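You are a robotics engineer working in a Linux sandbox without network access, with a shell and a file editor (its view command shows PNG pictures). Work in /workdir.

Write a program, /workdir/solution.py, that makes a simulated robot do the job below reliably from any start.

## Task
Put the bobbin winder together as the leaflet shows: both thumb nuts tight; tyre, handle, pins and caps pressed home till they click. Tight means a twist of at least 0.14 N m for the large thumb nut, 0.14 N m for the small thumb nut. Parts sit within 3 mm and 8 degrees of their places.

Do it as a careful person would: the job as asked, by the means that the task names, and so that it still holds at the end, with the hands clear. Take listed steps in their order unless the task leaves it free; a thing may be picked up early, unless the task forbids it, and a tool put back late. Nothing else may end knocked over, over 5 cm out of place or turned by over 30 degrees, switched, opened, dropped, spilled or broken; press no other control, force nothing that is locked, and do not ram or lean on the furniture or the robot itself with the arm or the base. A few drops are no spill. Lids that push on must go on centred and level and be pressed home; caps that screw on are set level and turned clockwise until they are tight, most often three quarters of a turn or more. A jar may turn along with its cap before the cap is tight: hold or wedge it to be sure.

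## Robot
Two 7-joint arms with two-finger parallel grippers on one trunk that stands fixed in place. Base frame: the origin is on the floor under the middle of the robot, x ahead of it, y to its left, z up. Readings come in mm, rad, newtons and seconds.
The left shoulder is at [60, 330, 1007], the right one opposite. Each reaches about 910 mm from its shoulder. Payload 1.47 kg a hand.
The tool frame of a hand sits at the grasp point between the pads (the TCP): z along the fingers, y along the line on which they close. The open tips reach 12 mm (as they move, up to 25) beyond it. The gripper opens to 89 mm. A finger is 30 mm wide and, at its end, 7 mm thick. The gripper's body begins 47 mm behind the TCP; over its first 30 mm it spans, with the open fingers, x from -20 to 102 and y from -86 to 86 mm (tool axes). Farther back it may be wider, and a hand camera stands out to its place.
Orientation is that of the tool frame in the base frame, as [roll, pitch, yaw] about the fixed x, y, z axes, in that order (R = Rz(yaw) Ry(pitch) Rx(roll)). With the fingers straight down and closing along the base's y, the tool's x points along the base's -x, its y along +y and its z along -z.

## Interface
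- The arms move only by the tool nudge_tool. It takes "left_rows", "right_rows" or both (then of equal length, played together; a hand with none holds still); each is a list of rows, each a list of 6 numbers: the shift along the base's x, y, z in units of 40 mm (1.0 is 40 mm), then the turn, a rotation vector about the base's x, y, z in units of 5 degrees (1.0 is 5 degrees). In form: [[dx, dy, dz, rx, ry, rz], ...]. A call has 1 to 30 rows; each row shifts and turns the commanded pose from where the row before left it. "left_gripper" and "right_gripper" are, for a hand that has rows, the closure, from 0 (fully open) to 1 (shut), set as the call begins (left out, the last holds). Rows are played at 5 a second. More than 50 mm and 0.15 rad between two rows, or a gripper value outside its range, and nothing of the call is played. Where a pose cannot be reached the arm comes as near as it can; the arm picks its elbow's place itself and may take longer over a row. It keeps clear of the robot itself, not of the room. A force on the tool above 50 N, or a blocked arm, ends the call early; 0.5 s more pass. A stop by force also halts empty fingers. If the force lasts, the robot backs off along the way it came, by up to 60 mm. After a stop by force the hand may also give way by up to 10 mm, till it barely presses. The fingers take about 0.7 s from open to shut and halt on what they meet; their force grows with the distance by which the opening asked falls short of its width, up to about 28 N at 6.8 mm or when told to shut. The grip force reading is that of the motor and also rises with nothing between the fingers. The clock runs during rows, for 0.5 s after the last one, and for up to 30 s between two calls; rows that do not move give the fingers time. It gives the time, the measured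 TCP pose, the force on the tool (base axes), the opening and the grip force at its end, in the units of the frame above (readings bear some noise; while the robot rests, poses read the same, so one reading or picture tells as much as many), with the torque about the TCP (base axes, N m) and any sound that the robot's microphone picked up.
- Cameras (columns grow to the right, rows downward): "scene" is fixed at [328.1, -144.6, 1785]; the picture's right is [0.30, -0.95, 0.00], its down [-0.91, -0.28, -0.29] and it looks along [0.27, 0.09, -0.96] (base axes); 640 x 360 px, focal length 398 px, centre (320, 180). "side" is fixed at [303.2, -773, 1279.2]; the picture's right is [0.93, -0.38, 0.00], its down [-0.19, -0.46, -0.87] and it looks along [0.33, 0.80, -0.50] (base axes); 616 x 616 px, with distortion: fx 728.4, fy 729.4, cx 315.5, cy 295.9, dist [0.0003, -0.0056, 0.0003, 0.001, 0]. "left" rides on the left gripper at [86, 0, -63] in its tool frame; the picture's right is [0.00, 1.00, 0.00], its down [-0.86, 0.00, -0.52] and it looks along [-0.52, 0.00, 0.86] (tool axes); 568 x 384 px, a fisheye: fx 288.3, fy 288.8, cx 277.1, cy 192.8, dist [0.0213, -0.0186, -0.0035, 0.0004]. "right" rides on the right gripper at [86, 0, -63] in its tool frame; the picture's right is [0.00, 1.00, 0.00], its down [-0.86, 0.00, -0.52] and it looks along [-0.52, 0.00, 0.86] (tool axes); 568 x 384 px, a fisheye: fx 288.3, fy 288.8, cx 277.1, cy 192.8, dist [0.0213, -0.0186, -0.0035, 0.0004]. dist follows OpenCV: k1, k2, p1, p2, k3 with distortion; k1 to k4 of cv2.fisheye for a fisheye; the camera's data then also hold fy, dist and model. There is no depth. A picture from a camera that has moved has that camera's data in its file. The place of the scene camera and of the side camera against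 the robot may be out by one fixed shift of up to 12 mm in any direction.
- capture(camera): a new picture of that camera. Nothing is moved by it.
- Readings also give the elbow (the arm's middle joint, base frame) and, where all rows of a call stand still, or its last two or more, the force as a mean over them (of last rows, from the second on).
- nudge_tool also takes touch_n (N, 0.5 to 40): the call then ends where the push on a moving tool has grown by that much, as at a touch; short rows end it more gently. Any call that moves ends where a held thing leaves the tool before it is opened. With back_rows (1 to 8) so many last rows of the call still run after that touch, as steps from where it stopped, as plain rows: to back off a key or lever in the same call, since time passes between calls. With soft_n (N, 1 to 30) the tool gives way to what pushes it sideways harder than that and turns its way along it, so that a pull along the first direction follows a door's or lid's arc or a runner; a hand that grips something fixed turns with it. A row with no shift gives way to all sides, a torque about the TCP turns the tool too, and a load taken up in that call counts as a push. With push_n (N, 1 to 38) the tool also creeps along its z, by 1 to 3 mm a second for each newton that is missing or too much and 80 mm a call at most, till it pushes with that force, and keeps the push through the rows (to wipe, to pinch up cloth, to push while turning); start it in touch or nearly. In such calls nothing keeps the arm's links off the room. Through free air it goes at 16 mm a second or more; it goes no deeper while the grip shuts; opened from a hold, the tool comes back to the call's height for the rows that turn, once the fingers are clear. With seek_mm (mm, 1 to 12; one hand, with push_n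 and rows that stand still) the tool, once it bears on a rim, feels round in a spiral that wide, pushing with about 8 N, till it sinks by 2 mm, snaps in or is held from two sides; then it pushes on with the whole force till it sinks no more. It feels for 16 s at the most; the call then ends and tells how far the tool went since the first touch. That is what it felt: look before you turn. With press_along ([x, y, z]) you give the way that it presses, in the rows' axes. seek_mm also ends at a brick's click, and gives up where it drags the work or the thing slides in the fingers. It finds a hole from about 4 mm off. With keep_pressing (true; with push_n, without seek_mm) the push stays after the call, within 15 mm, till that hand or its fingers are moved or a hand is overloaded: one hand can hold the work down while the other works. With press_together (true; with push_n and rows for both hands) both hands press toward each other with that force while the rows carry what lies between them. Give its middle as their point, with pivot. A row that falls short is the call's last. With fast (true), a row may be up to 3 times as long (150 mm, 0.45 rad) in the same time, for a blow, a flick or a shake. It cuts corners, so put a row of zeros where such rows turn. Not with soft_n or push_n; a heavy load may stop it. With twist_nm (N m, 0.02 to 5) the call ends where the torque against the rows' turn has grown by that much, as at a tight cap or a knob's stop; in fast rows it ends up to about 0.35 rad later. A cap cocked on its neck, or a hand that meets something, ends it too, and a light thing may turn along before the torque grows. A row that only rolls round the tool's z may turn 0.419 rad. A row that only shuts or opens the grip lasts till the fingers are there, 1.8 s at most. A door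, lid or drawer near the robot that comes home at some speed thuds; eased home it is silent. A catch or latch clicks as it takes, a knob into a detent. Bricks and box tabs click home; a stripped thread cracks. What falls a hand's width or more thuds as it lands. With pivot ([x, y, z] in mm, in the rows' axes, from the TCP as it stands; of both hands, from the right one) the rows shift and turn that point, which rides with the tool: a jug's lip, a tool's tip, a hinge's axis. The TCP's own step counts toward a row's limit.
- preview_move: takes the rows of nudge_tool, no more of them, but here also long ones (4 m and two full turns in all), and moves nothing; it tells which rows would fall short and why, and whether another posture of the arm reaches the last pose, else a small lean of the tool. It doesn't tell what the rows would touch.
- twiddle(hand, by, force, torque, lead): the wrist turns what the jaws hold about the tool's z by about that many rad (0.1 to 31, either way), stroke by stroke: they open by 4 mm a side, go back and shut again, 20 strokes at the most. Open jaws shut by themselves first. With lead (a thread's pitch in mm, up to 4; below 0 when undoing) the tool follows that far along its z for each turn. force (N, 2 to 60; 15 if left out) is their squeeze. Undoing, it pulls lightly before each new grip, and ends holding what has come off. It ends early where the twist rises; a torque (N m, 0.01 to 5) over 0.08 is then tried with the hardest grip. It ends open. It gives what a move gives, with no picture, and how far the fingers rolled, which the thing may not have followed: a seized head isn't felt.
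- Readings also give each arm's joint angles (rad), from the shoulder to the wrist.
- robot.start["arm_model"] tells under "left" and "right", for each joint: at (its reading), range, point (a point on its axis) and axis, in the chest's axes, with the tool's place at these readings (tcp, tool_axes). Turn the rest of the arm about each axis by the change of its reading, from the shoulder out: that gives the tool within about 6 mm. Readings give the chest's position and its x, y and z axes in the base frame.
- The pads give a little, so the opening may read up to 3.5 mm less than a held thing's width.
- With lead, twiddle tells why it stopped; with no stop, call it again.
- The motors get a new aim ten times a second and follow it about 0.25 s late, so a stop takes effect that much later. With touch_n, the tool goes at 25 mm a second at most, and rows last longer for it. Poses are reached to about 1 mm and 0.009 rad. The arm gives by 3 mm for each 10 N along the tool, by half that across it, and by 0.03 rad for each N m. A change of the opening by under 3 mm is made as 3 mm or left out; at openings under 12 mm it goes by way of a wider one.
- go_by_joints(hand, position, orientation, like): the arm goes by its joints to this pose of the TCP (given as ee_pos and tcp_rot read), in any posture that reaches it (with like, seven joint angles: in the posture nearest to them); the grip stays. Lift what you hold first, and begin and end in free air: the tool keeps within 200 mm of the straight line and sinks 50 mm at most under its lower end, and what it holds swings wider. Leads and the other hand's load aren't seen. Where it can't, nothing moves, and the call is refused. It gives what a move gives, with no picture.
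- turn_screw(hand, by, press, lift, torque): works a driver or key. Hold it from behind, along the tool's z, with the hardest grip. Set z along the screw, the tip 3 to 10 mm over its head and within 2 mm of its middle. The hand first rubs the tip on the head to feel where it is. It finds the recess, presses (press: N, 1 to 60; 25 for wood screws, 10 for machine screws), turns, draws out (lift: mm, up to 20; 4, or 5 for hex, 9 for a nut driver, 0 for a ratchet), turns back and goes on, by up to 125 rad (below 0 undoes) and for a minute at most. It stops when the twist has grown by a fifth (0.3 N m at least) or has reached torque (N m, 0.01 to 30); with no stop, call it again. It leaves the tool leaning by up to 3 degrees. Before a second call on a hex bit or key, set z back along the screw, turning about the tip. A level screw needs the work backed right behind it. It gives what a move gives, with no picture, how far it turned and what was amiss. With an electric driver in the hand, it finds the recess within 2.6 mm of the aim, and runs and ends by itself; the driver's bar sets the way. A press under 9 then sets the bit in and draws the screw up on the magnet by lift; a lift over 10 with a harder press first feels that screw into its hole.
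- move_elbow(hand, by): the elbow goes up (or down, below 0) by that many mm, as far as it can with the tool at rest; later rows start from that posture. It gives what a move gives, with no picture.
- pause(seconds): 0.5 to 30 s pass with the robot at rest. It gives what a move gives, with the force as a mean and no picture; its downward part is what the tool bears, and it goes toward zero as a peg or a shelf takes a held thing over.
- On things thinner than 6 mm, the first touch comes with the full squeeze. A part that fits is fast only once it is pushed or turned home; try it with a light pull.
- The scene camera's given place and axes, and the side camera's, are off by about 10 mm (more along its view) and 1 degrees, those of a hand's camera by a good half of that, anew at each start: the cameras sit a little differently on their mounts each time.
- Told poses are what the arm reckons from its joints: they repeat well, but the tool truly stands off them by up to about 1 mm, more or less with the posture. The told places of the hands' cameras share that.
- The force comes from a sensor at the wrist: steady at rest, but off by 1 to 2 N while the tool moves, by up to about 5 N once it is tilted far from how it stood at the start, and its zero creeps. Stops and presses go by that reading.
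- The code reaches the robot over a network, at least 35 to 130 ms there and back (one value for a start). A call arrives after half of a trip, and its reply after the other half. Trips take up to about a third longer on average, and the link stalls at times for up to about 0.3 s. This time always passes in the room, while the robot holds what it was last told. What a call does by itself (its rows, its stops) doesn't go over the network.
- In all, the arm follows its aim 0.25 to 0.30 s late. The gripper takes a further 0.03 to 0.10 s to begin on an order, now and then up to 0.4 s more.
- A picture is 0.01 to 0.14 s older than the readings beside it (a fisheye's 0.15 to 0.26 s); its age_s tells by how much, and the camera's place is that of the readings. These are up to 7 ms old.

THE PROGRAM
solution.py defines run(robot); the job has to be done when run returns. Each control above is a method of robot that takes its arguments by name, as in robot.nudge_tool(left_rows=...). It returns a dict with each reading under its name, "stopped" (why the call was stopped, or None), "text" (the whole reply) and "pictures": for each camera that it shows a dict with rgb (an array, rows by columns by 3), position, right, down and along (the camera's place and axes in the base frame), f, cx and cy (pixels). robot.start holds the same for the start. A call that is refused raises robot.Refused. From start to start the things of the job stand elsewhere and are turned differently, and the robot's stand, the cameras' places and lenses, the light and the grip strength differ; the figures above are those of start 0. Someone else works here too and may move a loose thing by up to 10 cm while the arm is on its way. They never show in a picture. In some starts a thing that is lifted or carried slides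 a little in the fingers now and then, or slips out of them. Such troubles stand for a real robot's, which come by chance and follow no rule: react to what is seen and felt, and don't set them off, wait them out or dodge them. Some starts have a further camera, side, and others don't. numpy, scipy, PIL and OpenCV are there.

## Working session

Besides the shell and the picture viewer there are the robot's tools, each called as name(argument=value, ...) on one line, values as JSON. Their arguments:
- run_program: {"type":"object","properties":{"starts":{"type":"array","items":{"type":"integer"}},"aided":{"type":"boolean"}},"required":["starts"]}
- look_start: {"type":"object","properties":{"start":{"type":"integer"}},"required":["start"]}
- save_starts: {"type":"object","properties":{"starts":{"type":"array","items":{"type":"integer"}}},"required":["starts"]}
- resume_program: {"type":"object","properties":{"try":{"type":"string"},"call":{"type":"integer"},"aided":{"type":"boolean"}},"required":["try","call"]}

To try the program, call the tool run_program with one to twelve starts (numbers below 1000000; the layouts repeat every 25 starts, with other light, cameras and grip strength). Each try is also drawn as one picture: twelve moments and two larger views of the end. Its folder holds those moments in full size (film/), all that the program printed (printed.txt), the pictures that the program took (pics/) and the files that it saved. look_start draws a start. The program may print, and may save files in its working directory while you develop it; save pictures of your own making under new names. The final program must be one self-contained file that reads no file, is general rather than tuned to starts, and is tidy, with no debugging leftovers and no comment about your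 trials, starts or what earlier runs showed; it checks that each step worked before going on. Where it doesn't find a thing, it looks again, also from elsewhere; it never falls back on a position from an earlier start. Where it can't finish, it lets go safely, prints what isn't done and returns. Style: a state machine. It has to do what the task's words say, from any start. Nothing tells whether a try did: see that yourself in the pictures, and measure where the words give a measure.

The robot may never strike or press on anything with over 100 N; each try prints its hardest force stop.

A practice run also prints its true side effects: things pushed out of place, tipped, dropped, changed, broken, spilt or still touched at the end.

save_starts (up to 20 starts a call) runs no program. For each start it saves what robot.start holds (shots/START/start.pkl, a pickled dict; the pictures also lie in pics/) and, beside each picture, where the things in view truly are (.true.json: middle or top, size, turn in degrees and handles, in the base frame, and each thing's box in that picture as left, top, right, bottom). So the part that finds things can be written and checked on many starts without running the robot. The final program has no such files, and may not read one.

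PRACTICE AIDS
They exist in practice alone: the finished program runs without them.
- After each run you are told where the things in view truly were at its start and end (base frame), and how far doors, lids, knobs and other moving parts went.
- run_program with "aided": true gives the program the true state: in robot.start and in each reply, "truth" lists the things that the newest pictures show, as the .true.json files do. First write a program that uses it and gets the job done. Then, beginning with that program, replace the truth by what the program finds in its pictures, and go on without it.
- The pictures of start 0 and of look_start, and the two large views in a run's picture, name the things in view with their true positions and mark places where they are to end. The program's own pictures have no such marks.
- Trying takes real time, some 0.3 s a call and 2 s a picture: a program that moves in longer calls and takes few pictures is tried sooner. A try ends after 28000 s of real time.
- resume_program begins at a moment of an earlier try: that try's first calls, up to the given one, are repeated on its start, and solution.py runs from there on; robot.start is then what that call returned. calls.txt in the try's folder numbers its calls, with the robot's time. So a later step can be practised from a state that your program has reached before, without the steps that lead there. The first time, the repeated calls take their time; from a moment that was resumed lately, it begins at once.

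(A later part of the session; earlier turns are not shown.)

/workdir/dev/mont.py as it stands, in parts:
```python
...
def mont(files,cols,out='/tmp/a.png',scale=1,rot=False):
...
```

View /workdir/runs/044_start81/film.png

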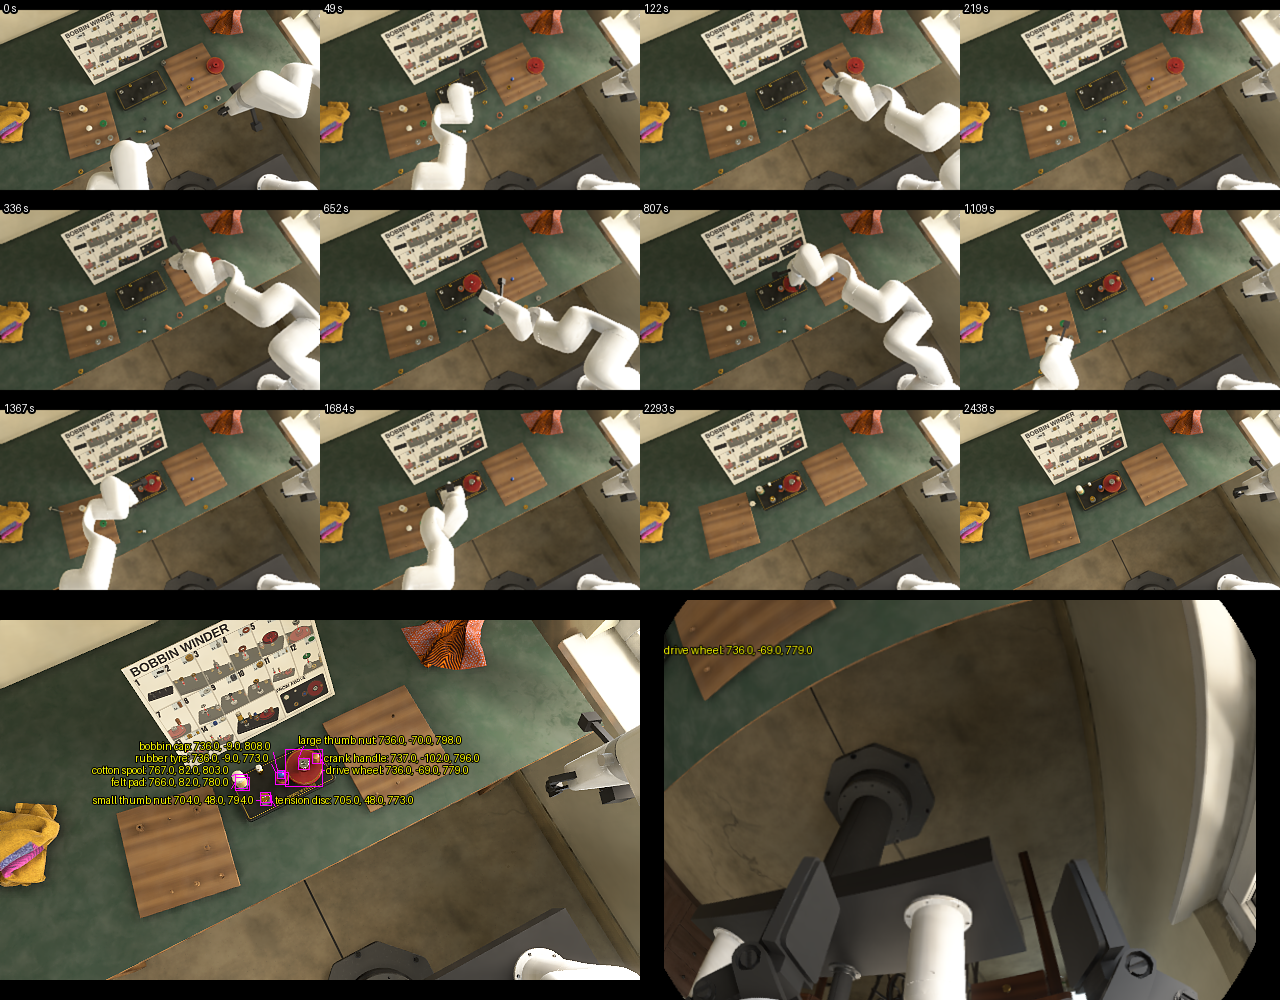

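```bash
cd /workdir; ls runs/044_start81 runs/044_start81/film; ls runs/044_start81/pics | tail -5; ls runs/044_start81/pics | wc -l; cat dev/mont.py; cat dev/t21.py; df -h /workdir | tail -1
```

```text
runs/044_start81:
calls.txt
film
film.png
pics
printed.txt
solution.py

runs/044_start81/film:
00_0s.png
01_49s.png
02_122s.png
03_219s.png
04_336s.png
05_652s.png
06_807s.png
07_1109s.png
08_1367s.png
09_1684s.png
10_2293s.png
11_2438s.png
959_left.png
967_left.json
967_left.png
977_left.json
977_left.png
536
import sys,glob,cv2,numpy as np
def mont(files,cols,out='/tmp/a.png',scale=1,rot=False):
    ims=[]
    for f in files:
        im=cv2.imread(f) if isinstance(f,str) else f
        if rot: im=im[::-1,::-1].copy()
        if scale!=1: im=cv2.resize(im,None,fx=scale,fy=scale,interpolation=cv2.INTER_CUBIC if scale>1 else cv2.INTER_AREA)
        if isinstance(f,str): cv2.putText(im,f.split('/')[-1][:-4],(4,14),0,0.45,(0,255,255),1)
        ims.append(im)
    h=max(i.shape[0] for i in ims); w=max(i.shape[1] for i in ims)
    W=np.zeros((h*((len(ims)+cols-1)//cols),w*cols,3),np.uint8)
    for k,i in enumerate(ims): W[(k//cols)*h:(k//cols)*h+i.shape[0],(k%cols)*w:(k%cols)*w+i.shape[1]]=i
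    cv2.imwrite(out,W)
if __name__=='__main__':
    mont(sys.argv[3:],int(sys.argv[1]),scale=float(sys.argv[2]))
import sys; sys.path.insert(0,'/workdir/dev')
from harness import *
for run in sys.argv[1:]:
  for d in sorted(glob.glob('/workdir/runs/%03d_start*/'%int(run)),key=lambda s:int(s.split('start')[-1][:-1])):
    last={}
    for f in sorted(glob.glob(d+'ck/verify_*.pkl')):
        room,step,seat,views=load(f); last[step.kind]=(room,step,seat,views)
    out=[]
    for kind in (HANDLE,GUIDE,SPOOL,BOBBIN_CAP,SPOOL_CAP):
        if kind not in last: continue
        room,step,seat,views=last[kind]; P=[Patch(v,seat.centre,seat.shape.size+12) for v in views]
        fits=[refine(seat.shape,P,Fit(seat.centre+o,UP),spread=(2,2,1),lean=2) for o in [np.zeros(3)]+[2.5*level(y) for y in range(0,360,60)]]
        ft=max(fits,key=lambda f:f.evidence)
        out.append('%s %.1f z%.1f t%.1f'%(kind.name[-9:],norm((ft.centre-seat.centre)[:2]),(ft.centre-seat.centre)[2],angle(ft.axis,UP)))
    print(d[-8:],' | '.join(out))
/dev/vda        252G  8.9G   73G  11% /
```

```bash
cd /workdir && cat > dev/ends.py <<'E'
import sys,glob,cv2,numpy as np; sys.path.insert(0,'/workdir/dev')
from mont import mont
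ims=[]
for run in sys.argv[1:]:
  for d in sorted(glob.glob('/workdir/runs/%03d_start*/'%int(run)),key=lambda s:int(s.split('start')[-1][:-1])):
    f=sorted(glob.glob(d+'pics/*.png'),key=lambda s:int(s.split('/')[-1].split('_')[0]))[-1]
    im=cv2.imread(f)[::-1,::-1][110:,110:470].copy(); cv2.putText(im,d.split('/')[-2],(4,14),0,0.5,(0,255,255),1); ims.append(im)
mont(ims,4)
E
python dev/ends.py 44
```

```text
(no output)
```

View /tmp/a.png

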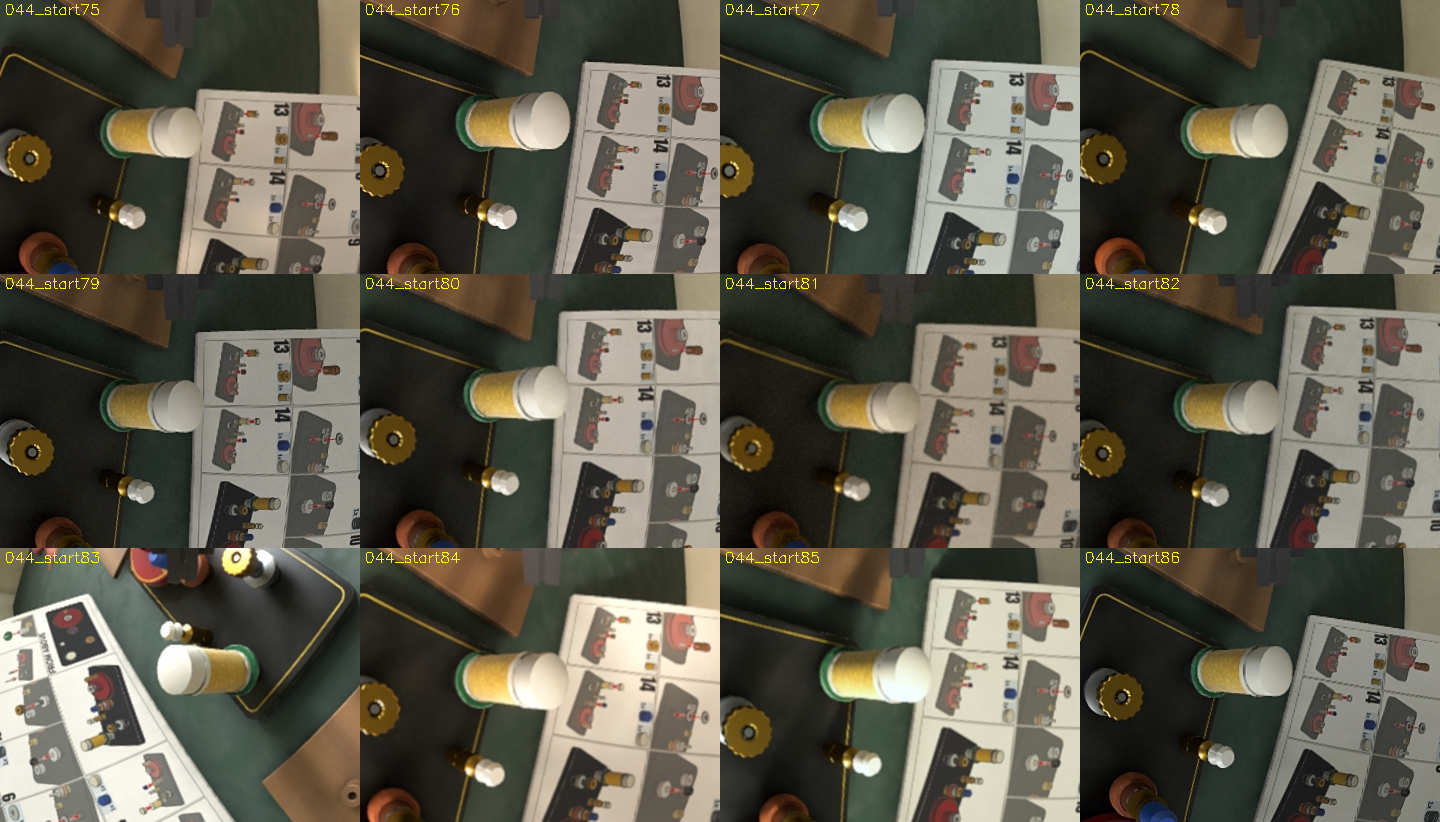

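```bash
cd /workdir && cat src/s45_room.py src/s50_find.py | grep -v '#DEV$'
```

```text
from s35_base import *
from s40_kin import *
# ----------------------------------------------------------------------------
# The room as a map of heights, and the hand as a cloud of points
# ----------------------------------------------------------------------------

BOARD_HALF = np.array([130.0, 120.0])
BOARD_THICK = 8.0
PEG, SOCKET = rod(3.5, 7, 0.8), tube(3, 8, 12)
BOSS = Shape([(0, 0), (6, 0), (6, 8), (2.5, 8), (2.5, 14), (0, 14)])
BOARD_PEGS = (
    {(-95, -85): BOSS, (-95, -25): BOSS, (-95, 30): PEG, (-20, -70): BOSS, (-20, 0): PEG,
     (75, -70): SOCKET, (75, 0): PEG, (75, 70): SOCKET},
    {(-95, 87): PEG, (-95, 25): PEG, (-95, -89): PEG, (-25, 87): PEG, (-25, 25): PEG, (65, -48): PEG},
)


@dataclass(eq=False)
class Body:
    """A turned thing in the room; a part of the kit has a kind, and a wheel also the direction of its crank."""

    shape: Shape
    centre: np.ndarray
    axis: np.ndarray
    kind: Kind = None
    crank: np.ndarray = None

    @property
    def foot(self):
        return self.centre - self.axis * self.shape.height / 2

    def moved(self, pose):
        crank = None if self.crank is None else pose.rot @ self.crank
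        return Body(self.shape, pose.out(self.centre), pose.rot @ self.axis, self.kind, crank)

    def crank_pin(self):
        centre = self.foot + CRANK_RADIUS * self.crank + (WHEEL_FACE + CRANK_PIN.height / 2) * self.axis
        return Body(CRANK_PIN, centre, self.axis)

    def points(self):
        points = place(self.shape.skin, self.centre, self.axis)
        return points if self.crank is None else np.r_[points, self.crank_pin().points()]


def standing(shape, pose, spot, lift=0.0, kind=None):
    """A body that stands at this spot of a level frame."""
    return Body(shape, pose.out([*spot, lift + shape.height / 2]), UP, kind)


class Relief:
    """Heights on a millimetre grid round a place."""

    def __init__(self, middle, half, floor):
        self.corner, self.floor = np.round(np.asarray(middle[:2]) - half), floor
        self.heights = np.full((2 * np.broadcast_to(half, 2)).astype(int), floor, np.float32)
        self.grown = {}

    def cells(self, points):
        index = (points[..., :2] - self.corner + 0.5).astype(np.int32)
        return (np.clip(index[..., 0], 0, self.heights.shape[0] - 1),
                np.clip(index[..., 1], 0, self.heights.shape[1] - 1))

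    def add_points(self, points):
        np.maximum.at(self.heights, self.cells(points), points[:, 2].astype(np.float32))
        return self

    def add_plate(self, top, half):
        corners = top.out(rectangle(half))
        mask = np.zeros(self.heights.shape, np.uint8)
        cv2.fillConvexPoly(mask, np.round((corners[:, :2] - self.corner)[:, ::-1] * 16).astype(np.int32), 1, shift=4)
        self.heights[mask > 0] = np.maximum(self.heights[mask > 0], top.p[2])

    def under(self, points, margin=0):
        """The greatest height within this margin of each point; the least, for a margin below 0."""
        if margin not in self.grown:
            self.grown[margin] = (cv2.dilate if margin >= 0 else cv2.erode)(self.heights, disc_kernel(abs(margin)))
        return self.grown[margin][self.cells(points)]

    def gap(self, points, margin):
        """How far the lowest of these points (along the last axis but one) stays above the heights."""
        return (points[..., 2] - self.under(points, margin)).min(-1)


class Room:
    """All that is known of the work place."""

    def __init__(self, base):
        self.base = base
        self.table = base.p[2] - BASE_THICK
        self.boards = []        # (pose of the top, pegs)
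        self.bulky = np.zeros((0, 3))
        self.front = -np.inf    # where the table ends toward the robot
        self.loose = []
        self.fixtures = [standing(shape, base, spot) for spot, shape in FIXTURES.items()]
        self.fitted = {}        # step: body

    def mounted(self):
        return self.fixtures + list(self.fitted.values())

    def move_base(self, base):
        for body in self.mounted():
            vars(body).update(vars(body.moved(base @ self.base.inverse())))
        self.base = base

    def part(self, kind):
        """The fitted part of this kind, or None."""
        return next((body for body in self.fitted.values() if body.kind is kind), None)

    def seat_of(self, step):
        """The step's part as it is to end; the handle goes where the wheel's crank is."""
        post = step.post
        if post is CRANK_POST and self.part(WHEEL):
            post = self.base.into(self.part(WHEEL).crank_pin().centre)[:2]
        return standing(step.kind.shape, self.base, post, step.seat, step.kind)

    def pegs(self):
        return [standing(shape, top, spot) for top, pegs in self.boards for spot, shape in pegs.items()]

    def rims(self):
        """The corners of the rectangles that the base and the boards show."""
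        rims = [self.base.out(rectangle(half, z))
                for half, z in ((LINE_HALF, 0), (BASE_HALF, 0), (BASE_HALF, -BASE_THICK))]
        return rims + [top.out(rectangle(BOARD_HALF, z)) for top, _ in self.boards for z in (0, -BOARD_THICK)]

    def ground(self, middle, half):
        """The table with the boards and the base's plate."""
        relief = Relief(middle, half, self.table)
        for top, _ in self.boards:
            relief.add_plate(top, BOARD_HALF)
        relief.add_plate(self.base, BASE_HALF)
        return relief

    def relief(self, middle, half=280, without=()):
        relief = self.ground(middle, half)
        inside = (np.abs(self.bulky[:, :2] - middle[:2]) < half).all(1)
        for shift in itertools.product((0, 1), (0, 1), (0,)):
            relief.add_points(self.bulky[inside] + shift)
        for body in self.mounted() + self.pegs() + self.loose:
            if body not in without and (np.abs(body.centre[:2] - middle[:2]) < half).all():
                relief.add_points(body.points())
        return relief

    def overview(self):
        return self.relief(self.base.p, np.array([450, 850]))


def prism(outline, half, spacing):
    """Points on a prism: its outline (n x 2) gives the last two coordinates, and it spans +-half in the first."""
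    outline = np.array(outline, float)
    rim = np.concatenate([np.linspace(a, b, int(np.ceil(norm(b - a) / spacing)), endpoint=False)
                          for a, b in zip(outline, np.roll(outline, -1, 0))])
    grid = np.stack(np.meshgrid(*(np.arange(lo, hi, spacing) for lo, hi in zip(rim.min(0), rim.max(0)))), -1)
    face = np.array([p for p in grid.reshape(-1, 2)
                     if cv2.pointPolygonTest(outline.astype(np.float32), tuple(p), True) > spacing / 2]).reshape(-1, 2)
    layers = np.linspace(-half, half, int(np.ceil(2 * half / spacing)) + 1)
    return np.concatenate([np.c_[np.full(len(rim), x), rim] for x in layers]
                          + [np.c_[np.full(len(face), x), face] for x in (-half, half)])


PAD_HALF, PAD_LENGTH = 16.0, 38.0
FINGER = np.r_[prism([(0, 0), (7, 0), (7, -PAD_LENGTH), (0, -PAD_LENGTH)], PAD_HALF, 3.6),
               prism([(8, -8), (12, -8), (12, -PAD_LENGTH), (8, -PAD_LENGTH)], 11, 4.5)]
KNUCKLE = prism([(7, -38), (18, -38), (32, -60), (53, -72), (12, -72)], 17, 10)
HOUSING = np.concatenate([
    prism([(-26, -47), (26, -47), (38, -85), (38, -155), (-38, -155), (-38, -85)], 52, 14),
    prism([(-36, -84), (-59, -84), (-59, -122), (-36, -122)], 17, 12),
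    prism([(78, -84), (101, -71), (111, -92), (89, -105), (38, -135), (38, -110)], 20, 10),
    prism([(-45, -155), (45, -155), (45, -290), (-45, -290)], 45, 30)])[:, [1, 0, 2]]


@lru_cache(64)
def hand_points(width):
    """Points of the fingers, and of the rest of the hand, in the tool's frame."""
    shift = np.array([0, width / 2, tip_reach(width)])
    fingers, knuckles = (np.r_[part + shift, (part + shift) * [1, -1, 1]] for part in (FINGER, KNUCKLE))
    return fingers, np.r_[knuckles, HOUSING]
from s45_room import *
# ----------------------------------------------------------------------------
# Finding things on the table
# ----------------------------------------------------------------------------

LEAST_SCORE, CLEAR_SCORE = 5.0, 18.0


class Mosaic:
    """The table from above, put together from many views."""

    CELL = 2.0

    def __init__(self, views, room):
        x, y, _ = room.base.p
        self.grid = ground_grid((x - 330, x + 260), (y - 720, y + 720), room.table + BOARD_THICK, self.CELL)
        sums, weights = np.zeros(self.grid.shape[:2] + (5,)), np.zeros(self.grid.shape[:2])
        for view in views:
            uv = view.project(self.grid)
            steepness = (view.eye.p[2] - self.grid[..., 2]) / np.linalg.norm(view.eye.p - self.grid, axis=-1)
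            shown = (sample(view.usable(), uv) == 255) & (steepness > 0.62)
            nearest = ndimage.distance_transform_edt(~shown, return_distances=False, return_indices=True)
            rgb = sample(cv2.blur(view.rgb, (2, 2)), uv + 0.5)[tuple(nearest)]
            tones = self._tones(rgb)
            oddness = np.linalg.norm(tones - self._tones(cv2.medianBlur(rgb, 23)), axis=2) / 0.2
            soft = cv2.GaussianBlur(tones, (0, 0), 1.0)
            slope = np.linalg.norm(cv2.morphologyEx(soft, cv2.MORPH_GRADIENT, np.ones((3, 3), np.uint8)), axis=2)
            layers = np.dstack([tones[..., :2] - view.cast, np.minimum(oddness, 1.5), slope, rgb.min(2) > GLARE])
            weight = shown * steepness ** 40
            sums += weight[..., None] * layers
            weights += weight
        sums = (sums / (weights[..., None] + 1e-30)).astype(np.float32)
        self.known, self.hue = weights > 0, sums[..., :2]
        self.oddness, self.slope, self.glare = np.moveaxis(sums[..., 2:], 2, 0)

    @staticmethod
    def _tones(rgb):
        return np.dstack([hue_of(rgb), 0.5 * np.log(rgb.mean(2, dtype=np.float32) + 8)])

    def at(self, image, points):
        return sample(image, ((points[..., :2] - self.grid[0, 0, :2]) / self.CELL)[..., ::-1])

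    def covered_by(self, top, half):
        return (np.abs(top.into(self.grid)[..., :2]) < half).all(-1)

    def board(self, side):
        """The top of the board on this side (a mask), or None."""
        wood = cv2.GaussianBlur((Colour.BOARD.likeness(self.hue) * side).astype(np.float32), (0, 0), 1.0)
        rim = np.array([[t, s][::way] for way in (1, -1) for s in (1, -1) for t in np.linspace(-0.9, 0.9, 30)])
        outward = np.trunc(rim)

        def contrast(x, reach):
            top = Pose(np.r_[x[:2], 0], turn([0, 0, x[2]]))
            rings = np.array([np.c_[rim * BOARD_HALF + step * outward, np.zeros(len(rim))] for step in (-reach, reach)])
            inside, outside = self.at(wood, top.out(rings)).mean(1)
            return inside - outside

        mass = cv2.blur(wood, (int(2 * BOARD_HALF.min() / self.CELL),) * 2, borderType=cv2.BORDER_CONSTANT)
        middle = self.grid[np.unravel_index(mass.argmax(), mass.shape)]
        x = np.r_[middle[:2], 0]
        for reach, turning in ((20, 10), (12, 4), (6, 2), (4, 1), (3, 0.4), (3, 0.2)):
            steps = np.array(list(itertools.product(range(-2, 3), repeat=3))) * [2 * turning, 2 * turning, turning]
            scores = np.array([contrast(x + step, reach) for step in steps])
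            x = x + steps[scores > scores.max() - 0.004].mean(0)
        return Pose(np.r_[x[:2], middle[2]], turn([0, 0, x[2]])) if contrast(x, 5) > 0.3 else None

    def top(self, room):
        """Where the table's top is bare, or bears only boards and parts."""
        plates = self.covered_by(room.base, BASE_HALF + 8)
        for top, _ in room.boards:
            plates |= self.covered_by(top, BOARD_HALF + 8)
        around = (cv2.dilate(plates.astype(np.uint8), disc_kernel(20)) > 0) & ~plates & self.known
        bare = np.linalg.norm(self.hue - np.median(self.hue[around], 0), axis=2) < 0.25
        bare &= self.slope < 0.045 + np.median(self.slope[around])
        top = (plates | (bare | (Colour.RED.likeness(self.hue) > 0.6)) & self.known).astype(np.uint8)
        labels = ndimage.label(cv2.morphologyEx(top, cv2.MORPH_OPEN, disc_kernel(3)))[0]
        top = ndimage.binary_fill_holes(np.isin(labels, labels[plates & (labels > 0)])).astype(np.uint8)
        return cv2.morphologyEx(top, cv2.MORPH_CLOSE, disc_kernel(20)) > 0

    def peaks(self, kind, area):
        """Places in the area that stand out in the colours of this kind."""
        likeness = np.max([0.5 * self.glare] + [colour.likeness(self.hue) for colour in kind.colours], 0)
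        plain = kind.shape.radius < 20
        score = likeness * (np.maximum(self.oddness - 0.25, 0) if plain else 1.0) * area
        score = cv2.GaussianBlur(score.astype(np.float32), (0, 0), max(0.5 * kind.shape.radius, 4) / self.CELL)
        tops = (score == cv2.dilate(score, disc_kernel(5))) & (score > 0.025)
        return self.grid[tops][np.argsort(-score[tops])]


def map_room(mosaic, room):
    """Enters the boards, the table's edge and the bulky things; gives the area where parts may lie."""
    aside = room.base.into(mosaic.grid)[..., 1]
    boards = zip((mosaic.board(aside > 0), mosaic.board(aside < 0)), BOARD_PEGS)
    room.boards = [(top, pegs) for top, pegs in boards if top is not None]
    top = mosaic.top(room)
    room.front = float(np.median(mosaic.grid[top.argmax(0), 0, 0][top.any(0)]))
    beyond = ~top & mosaic.known & (mosaic.grid[..., 0] > room.front + 40)
    beyond = cv2.morphologyEx(beyond.astype(np.uint8), cv2.MORPH_OPEN, disc_kernel(5)) > 0
    depth = ndimage.distance_transform_edt(~top) * mosaic.CELL
    room.bulky = np.c_[mosaic.grid[beyond][:, :2], room.table + np.minimum(6 + 1.9 * depth[beyond], 320)]
    return (cv2.dilate(top.astype(np.uint8), disc_kernel(6)) > 0) & ~beyond


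@cache
def attitudes(kind):
    """Directions of the axis in which a loose part of this kind may be found, by families."""
    shape, families = kind.shape, []
    for tilt in shape.rests:
        if kind.reversible and tilt > 91:
            continue
        if 0 < tilt < 180:
            span = 180 if kind.reversible and tilt > 89 else 360
            yaws = np.linspace(0, span, int(np.ceil(np.radians(span) * shape.size / 4)), endpoint=False)
            families.append([level(yaw) * sind(tilt) + UP * cosd(tilt) for yaw in yaws])
        else:
            lean = min(28, np.degrees(np.arctan(BOARD_THICK / shape.radius)))
            families.append([UP * cosd(tilt)])
            families.append([level(yaw) * sind(lean) + UP * cosd(tilt - lean) for yaw in range(0, 360, 45)])
    return families


def patches_at(views, room, point, half, count=4):
    """Cut-outs from the nearest views, in which the edges of the base and of the boards do not count."""
    showing = [view for view in views if view.shows(point[None])[0]]
    patches = [Patch(view, point, half) for view in sorted(showing, key=lambda view: norm(view.eye.p - point))[:count]]
    for patch in patches:
        patch.ignore(room.rims())
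    return patches


@dataclass(eq=False)
class Sighting:
    body: Body
    match: float
    colour: float
    score: float


def unrest(body, ground):
    """By how many mm the body misses lying at rest on the ground, be it too deep or without support."""
    points = body.points()[::5]
    clearance = points[:, 2] - ground.under(points, 2)
    offsets = (points - body.centre - body.shape.balance * body.axis)[:, :2]
    sides = offsets @ np.array([level(a)[:2] for a in range(0, 360, 45)]).T > 2.5
    floating = np.where(sides, clearance[:, None], np.inf).min(0).max()
    return max(floating, -(points[:, 2] - ground.under(points, -4)).min(), 0)


def sighting(kind, patches, fit, ground, trust):
    """Weighs a fit by its outline, its colour, and by whether the body would rest there."""
    flip = -1 if kind.reversible and fit.axis[2] < 0 else 1
    body = Body(kind.shape, fit.centre, flip * fit.axis, kind)
    colour = colour_share(kind, patches, fit)
    doubt = np.clip(0.22 * (unrest(body, ground) - 1.0), 0, 0.55)
    if ground.under(body.centre, -7) > ground.floor + BASE_THICK - 1:
        trust *= 0.65   # the lettering on the base passes for many things
    return Sighting(body, fit.match, colour, trust * (fit.evidence + 6) * min(colour / 0.35, 1) * (1 - doubt))


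def laid_flat(shape, fit, table):
    """The nearest pose in which the shape lies on the table, or a whole number of boards above it."""
    tilt = min(shape.rests, key=lambda tilt: abs(tilt - angle(fit.axis, UP)))
    axis = level(heading(fit.axis)) * sind(tilt) + UP * cosd(tilt)
    boards = max(np.round((fit.centre[2] - shape.depth(axis) - table) / BOARD_THICK), 0)
    return Fit(np.r_[fit.centre[:2], table + boards * BOARD_THICK + shape.depth(axis)], axis)


def settle(kind, patches, starts, ground):
    """The best sighting that these rough fits lead to, free or laid flat; nothing could prop up a very slight tilt."""
    shape, found = kind.shape, []
    for start in starts:
        free = refine(shape, patches, start, (2.0, 1.4, 1.0, 0.8))
        level_start = laid_flat(shape, free, ground.floor)
        flat = refine(shape, patches, level_start, (1.4, 1.0, 0.8), (3, 3, 0.25), 0.1)
        if abs(level_start.axis[2]) > 0.99 and angle(free.axis, level_start.axis) < min(150 / shape.radius, 12):
            free = refine(shape, patches, Fit(free.centre, level_start.axis), (1.0, 0.8), lean=0.1)
        found += [sighting(kind, patches, free, ground, 0.9), sighting(kind, patches, flat, ground, 1.0)]
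    return max(found, key=lambda seen: seen.score, default=None)


def sight(kind, patches, spot, reach, ground):
    """The best sighting of this kind with its bulk within reach of the spot, or None."""
    shape, steps = kind.shape, np.linspace(-reach, reach, 2 * int(reach / 2) + 1)
    lifts = np.arange(ground.under(spot, -12), ground.under(spot, 12) + 10, 4)[:8]
    shifts = np.array(list(itertools.product(spot[0] + steps, spot[1] + steps, lifts)))

    def rough(axis):
        centres = shifts + UP * shape.depth(axis) - shape.balance * axis * [1, 1, 0]
        scores = scan(shape, patches, centres, axis)
        return Fit(centres[scores.argmax()], axis, evidence=scores.max() / len(patches))

    def best(axes):
        return sorted(map(rough, axes), key=lambda fit: -fit.evidence)

    starts = []
    for family in attitudes(kind):
        fits = best(family)
        starts += fits[:1] + [fit for fit in fits if angle(fit.axis, fits[0].axis) > 120][:1]
    if shape.height > 30:
        for axis in [start.axis for start in starts if abs(start.axis[2]) < 0.6]:
            starts += best(level(heading(axis) + yaw) * sind(angle(axis, UP) + tip) + UP * cosd(angle(axis, UP) + tip)
                           for yaw in (-3, 0, 3) for tip in (-16, -9, 9, 16))[:1]
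    least = max(0.6 * max(start.evidence for start in starts), 2)
    return settle(kind, patches, [start for start in starts if start.evidence > least], ground)


def overlap(first, second):
    """Whether two bodies claim the same room, more than by touching."""
    if norm(first.centre - second.centre) > first.shape.size + second.shape.size:
        return False
    for a, b in ((first, second), (second, first)):
        offsets = a.points()[::11] - b.centre
        along = offsets @ b.axis
        aside = np.sqrt(np.maximum((offsets ** 2).sum(1) - along ** 2, 0))
        if np.mean(aside < b.shape.girth(along, 1.0)) > 0.25:
            return True
    return False


@dataclass(eq=False)
class Find:
    """Something that lies about, with its best sighting as each kind that it might be."""

    sightings: dict
    kind: Kind = None   # what it is taken for
    close: bool = False  # whether it has been seen from near by
    trust: float = 1.0  # sinks when it cannot be picked up

    @property
    def best(self):
        return max(self.sightings.values(), key=lambda seen: seen.score)

    @property
    def body(self):
        return self.sightings.get(self.kind, self.best).body

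    def claim(self, kind):
        """How well it passes for this kind: 1 for a clear sighting that no other kind beats."""
        score = self.sightings[kind].score if kind in self.sightings else 0.0
        return self.trust * score / max(self.best.score, CLEAR_SCORE)


def gather(sightings, room):
    """Puts sightings of the same thing together, and leaves out those of what is on the base already."""
    finds = []
    for seen in sorted((seen for seen in sightings if seen and seen.score > LEAST_SCORE), key=lambda seen: -seen.score):
        if not any(overlap(body, seen.body) for body in room.mounted()):
            find = next((find for find in finds if overlap(find.best.body, seen.body)), None)
            if find is None:
                finds.append(Find({seen.body.kind: seen}))
            else:
                find.sightings.setdefault(seen.body.kind, seen)
    return finds


def identify(finds, kinds):
    """Shares out the kinds, one for each part that is still loose, in the way that suits the finds best."""
    claims = np.array([[find.claim(kind) for kind in kinds] for find in finds]).reshape(len(finds), len(kinds))
    for find in finds:
        find.kind = None
    for row, col in zip(*linear_sum_assignment(-claims)):
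        finds[row].kind = kinds[col] if claims[row, col] > 0 else None


def find_parts(views, mosaic, area, room, kinds):
    """Looks for these kinds at the most striking places first, and farther down the list for those still wanting."""
    ground = room.relief(room.base.p, np.array([400, 800]), without=room.loose)
    sightings, finds, wanting = [], [], list(dict.fromkeys(kinds))
    for first, last in ((0, 14), (14, 40), (40, 100)):
        for kind in wanting:
            reach = 8 + 0.15 * kind.shape.height
            for spot in mosaic.peaks(kind, area)[first:last]:
                patches = patches_at(views, room, spot, kind.shape.size + abs(kind.shape.balance) + reach + 16)
                if len(patches) > 1:
                    sightings.append(sight(kind, patches, spot, reach, ground))
        finds = gather(sightings, room)
        identify(finds, kinds)
        wanting = [kind for kind in wanting
                   if sum(find.kind is kind and find.claim(kind) > 0.85 for find in finds) < kinds.count(kind)]
    return finds


def find_again(find, views, room, kinds):
    """What close views show where the find was, tried as every kind of a like colour; None if nothing is there."""
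    old = find.body
    spot = old.centre + old.shape.balance * old.axis
    ground = room.relief(spot, 150, without=room.loose)
    alike = [kind for kind in dict.fromkeys(kinds)
             if kind in find.sightings or set(kind.colours) & set(old.kind.colours)]
    sightings = []
    for kind in alike:
        patches = patches_at(views, room, spot, kind.shape.size + abs(kind.shape.balance) + 30)
        if len(patches) > 1:
            before = [seen.body for seen in find.sightings.values() if seen.body.kind is kind]
            sightings += [sight(kind, patches, spot, 14, ground), settle(kind, patches, before, ground)]
    others = [body for body in room.loose if body is not old]
    fresh = [new for new in gather(sightings, room) if not any(overlap(new.best.body, body) for body in others)]
    return min(fresh, default=None,
               key=lambda new: norm(new.best.body.centre - old.centre) / 4 - new.claim(old.kind) * 10)


def find_crank(wheel, views, with_handle, offsets):
    """The wheel's crank as it is best seen, at one of these angles from where it was thought to be, and the match."""
    patches = [Patch(view, wheel.centre, 65) for view in views]
    start = across(wheel.axis)[0] if wheel.crank is None else wheel.crank
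    shape = HANDLE.shape if with_handle else CRANK_PIN
    fits = []
    for offset in offsets:
        crank = turn(wheel.axis * offset) @ start
        foot = replace(wheel, crank=crank).crank_pin().foot
        fits.append((crank, judge(shape, patches, foot + wheel.axis * shape.height / 2, wheel.axis).match))
    return max(fits, key=lambda fit: fit[1])


def find_on_post(step, seat, views):
    """The best sighting of the step's part anywhere between its seat and the top of its post."""
    way = step.entry - step.seat
    patches = [Patch(view, seat.centre + UP * way / 2, seat.shape.size + way / 2 + 8) for view in views]
    fits = [refine(seat.shape, patches, Fit(seat.centre + UP * lift, UP), (1.8, 1.2, 1.0, 0.8), (0.7, 0.7, 1.5), 1.0)
            for lift in np.arange(0, way + 2, 2.5)]
    if step.finish is Finish.CLICK:
        axes = [level(yaw) * sind(tilt) + UP * cosd(tilt) for tilt in (3.5, 7, 10.5) for yaw in range(0, 360, 30)]
        fits += [refine(seat.shape, patches, Fit(seat.foot + UP * 4 + axis * seat.shape.height / 2, axis),
                        (1.8, 1.2, 1.0, 0.8), (1.0, 1.0, 1.5), 2.0) for axis in axes]
    found = [Sighting(replace(seat, centre=fit.centre, axis=fit.axis), fit.match, colour_share(seat.kind, patches, fit),
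                      fit.evidence + 6) for fit in fits]
    return max(found, key=lambda seen: seen.score * min(seen.colour / 0.35, 1) * (1.3 if seen is found[0] else 1))


def find_pin_tip(pin, bare, views):
    """How far aside the tip of the spool pin is, which has play in its socket; this much of it has to be bare."""
    stem, height = rod(2.5, bare, 0.8), pin.shape.height
    patches = [Patch(view, pin.foot + UP * (height - bare / 2), bare / 2 + 14) for view in views]
    axes = [UP] + [unit(UP + 0.035 * level(yaw)) for yaw in range(0, 360, 60)]
    fit = max((refine(stem, patches, Fit(pin.foot + axis * (height - bare / 2), axis), spread=(1, 1, 0.5), lean=2)
               for axis in axes), key=lambda fit: fit.evidence)
    return (fit.centre + fit.axis * bare / 2 - pin.foot) * [1, 1, 0] * (fit.match > 0.25)


def find_felt(felt, spool, views):
    """How far aside the felt is under the spool."""
    patches = [Patch(view, felt.centre, felt.shape.size + 16) for view in views]
    for patch in patches:
        patch.hide(spool.points()[::20])
    shifts = [np.zeros(3)] + [9 * level(yaw) for yaw in range(0, 360, 20)]
    fits = [refine(felt.shape, patches, Fit(felt.centre + shift, UP), spread=(2, 2, 0.3), lean=1) for shift in shifts]
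    scores = [(fit.evidence + 6) * min(colour_share(FELT, patches, fit) / 0.5, 1) for fit in fits]
    return (fits[np.argmax(scores)].centre - felt.centre) * [1, 1, 0]
```

```bash
cd /workdir && grep -n -i -E "start [0-9]|trial|earlier run|debug|TODO|HOOKS|log\(|show\(|open\(|pickle|truth|imwrite|sleep" solution.py; grep -n "#" solution.py | grep -v -E "# -{5,}|# ---" | cut -c1-150
```

```text
166:        key = (int(round(polar / 3)), int(round(np.log(distance) / 0.2)))
427:    tone = np.log(np.asarray(rgb, np.float32) + 8)
509:        tone = np.log(soft + 25)
679:    tone = np.log(rgb.astype(np.float32) + 25)
1140:        return np.dstack([hue_of(rgb), 0.5 * np.log(rgb.mean(2, dtype=np.float32) + 8)])
23:# Geometry (mm and degrees, unless a name says otherwise)
128:# Turned shapes
266:# The kit
297:    push_face: tuple = None     # height of the face that is pressed, and the opening of the jaws for it
298:    stem: float = 0.0           # width of a stem above that face, by which the jaws keep the part upright
347:# What stands on the base, in the frame of its top.
402:# Pictures
573:# Fitting a shape to the edges in some patches
581:    match: float = 0.0      # share of the expected outline that the pictures show
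582:    evidence: float = 0.0   # length of outline found, less a charge for what is missing
651:# The winder's base: its gold line tells where a camera is
824:# The arm's joints
929:# The room as a map of heights, and the hand as a cloud of points
1015:        self.boards = []        # (pose of the top, pegs)
1017:        self.front = -np.inf    # where the table ends toward the robot
1020:        self.fitted = {}        # step: body
1105:# Finding things on the table
1258:        trust *= 0.65   # the lettering on the base passes for many things
1327:    kind: Kind = None   # what it is taken for
1328:    close: bool = False  # whether it has been seen from near by
1329:    trust: float = 1.0  # sinks when it cannot be picked up
1454:# One arm
1461:LIFTS = ((0, 0), (25, 25), (25, 0), (0, 25), (50, 50), (50, 0), (0, 50), (80, 80), (120, 120))   # at each end of a way
1478:        self.offset = np.zeros(3)   # from this arm's own reckoning to the room's
1679:# Choosing a grip
1699:    gaps: tuple = ((4.0, 0.0), (2.5, 1.0))  # room beside each open jaw, and what it costs to have so little
1883:# Planning the moves
1910:    FAIR, WORST = 8.0, 24.0     # costs of a carry
2062:# The job, as a state machine
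2065:# Views for calibrating: shift from the base's middle toward the arm, lean, roll and distance.
2068:SEAT_SLACK = 1.5        # the hand is planned to stop this far short of the seat
2069:LEAST_TWIST, AMPLE_TWIST = 0.16, 0.2    # N m
2072:MOST_SETBACKS, MOST_SURVEYS, MOST_LOOKS, MOST_MOVES = 14, 6, 30, 20     # for each step
2077:    CALIBRATE = auto()      # find the base, and from it how each camera sits on its hand
2078:    SURVEY = auto()         # map the table and find the loose parts
2079:    INSPECT = auto()        # look closely at the part that is next
2080:    PLAN = auto()           # choose a grip, or a neighbour that has to go first
2082:    SET_DOWN = auto()       # leave the part on the table, to be gripped anew
2083:    FIT = auto()            # bring the part onto its post
2087:    TURN_WHEEL = auto()     # bring the crank to where the leaflet shows it
2098:        self.arm = self.arms[0]     # the one that is away from home
2100:        self.steps = list(LEAFLET)  # still to do
2102:        self.errands = []           # finds to be moved aside first
2104:        self.proud = 0.0            # how far the part on its post still is above its seat
2105:        self.seated = False         # whether the hand has felt it go home
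2447:            arm.glide(self.poised(self.foot_height()), pace=0.5)    # the pin has play in its socket: draw it upright
2607:            return self.take_back(seat, Planner.turn_over)  # its faces look alike, but only one of them catches
```

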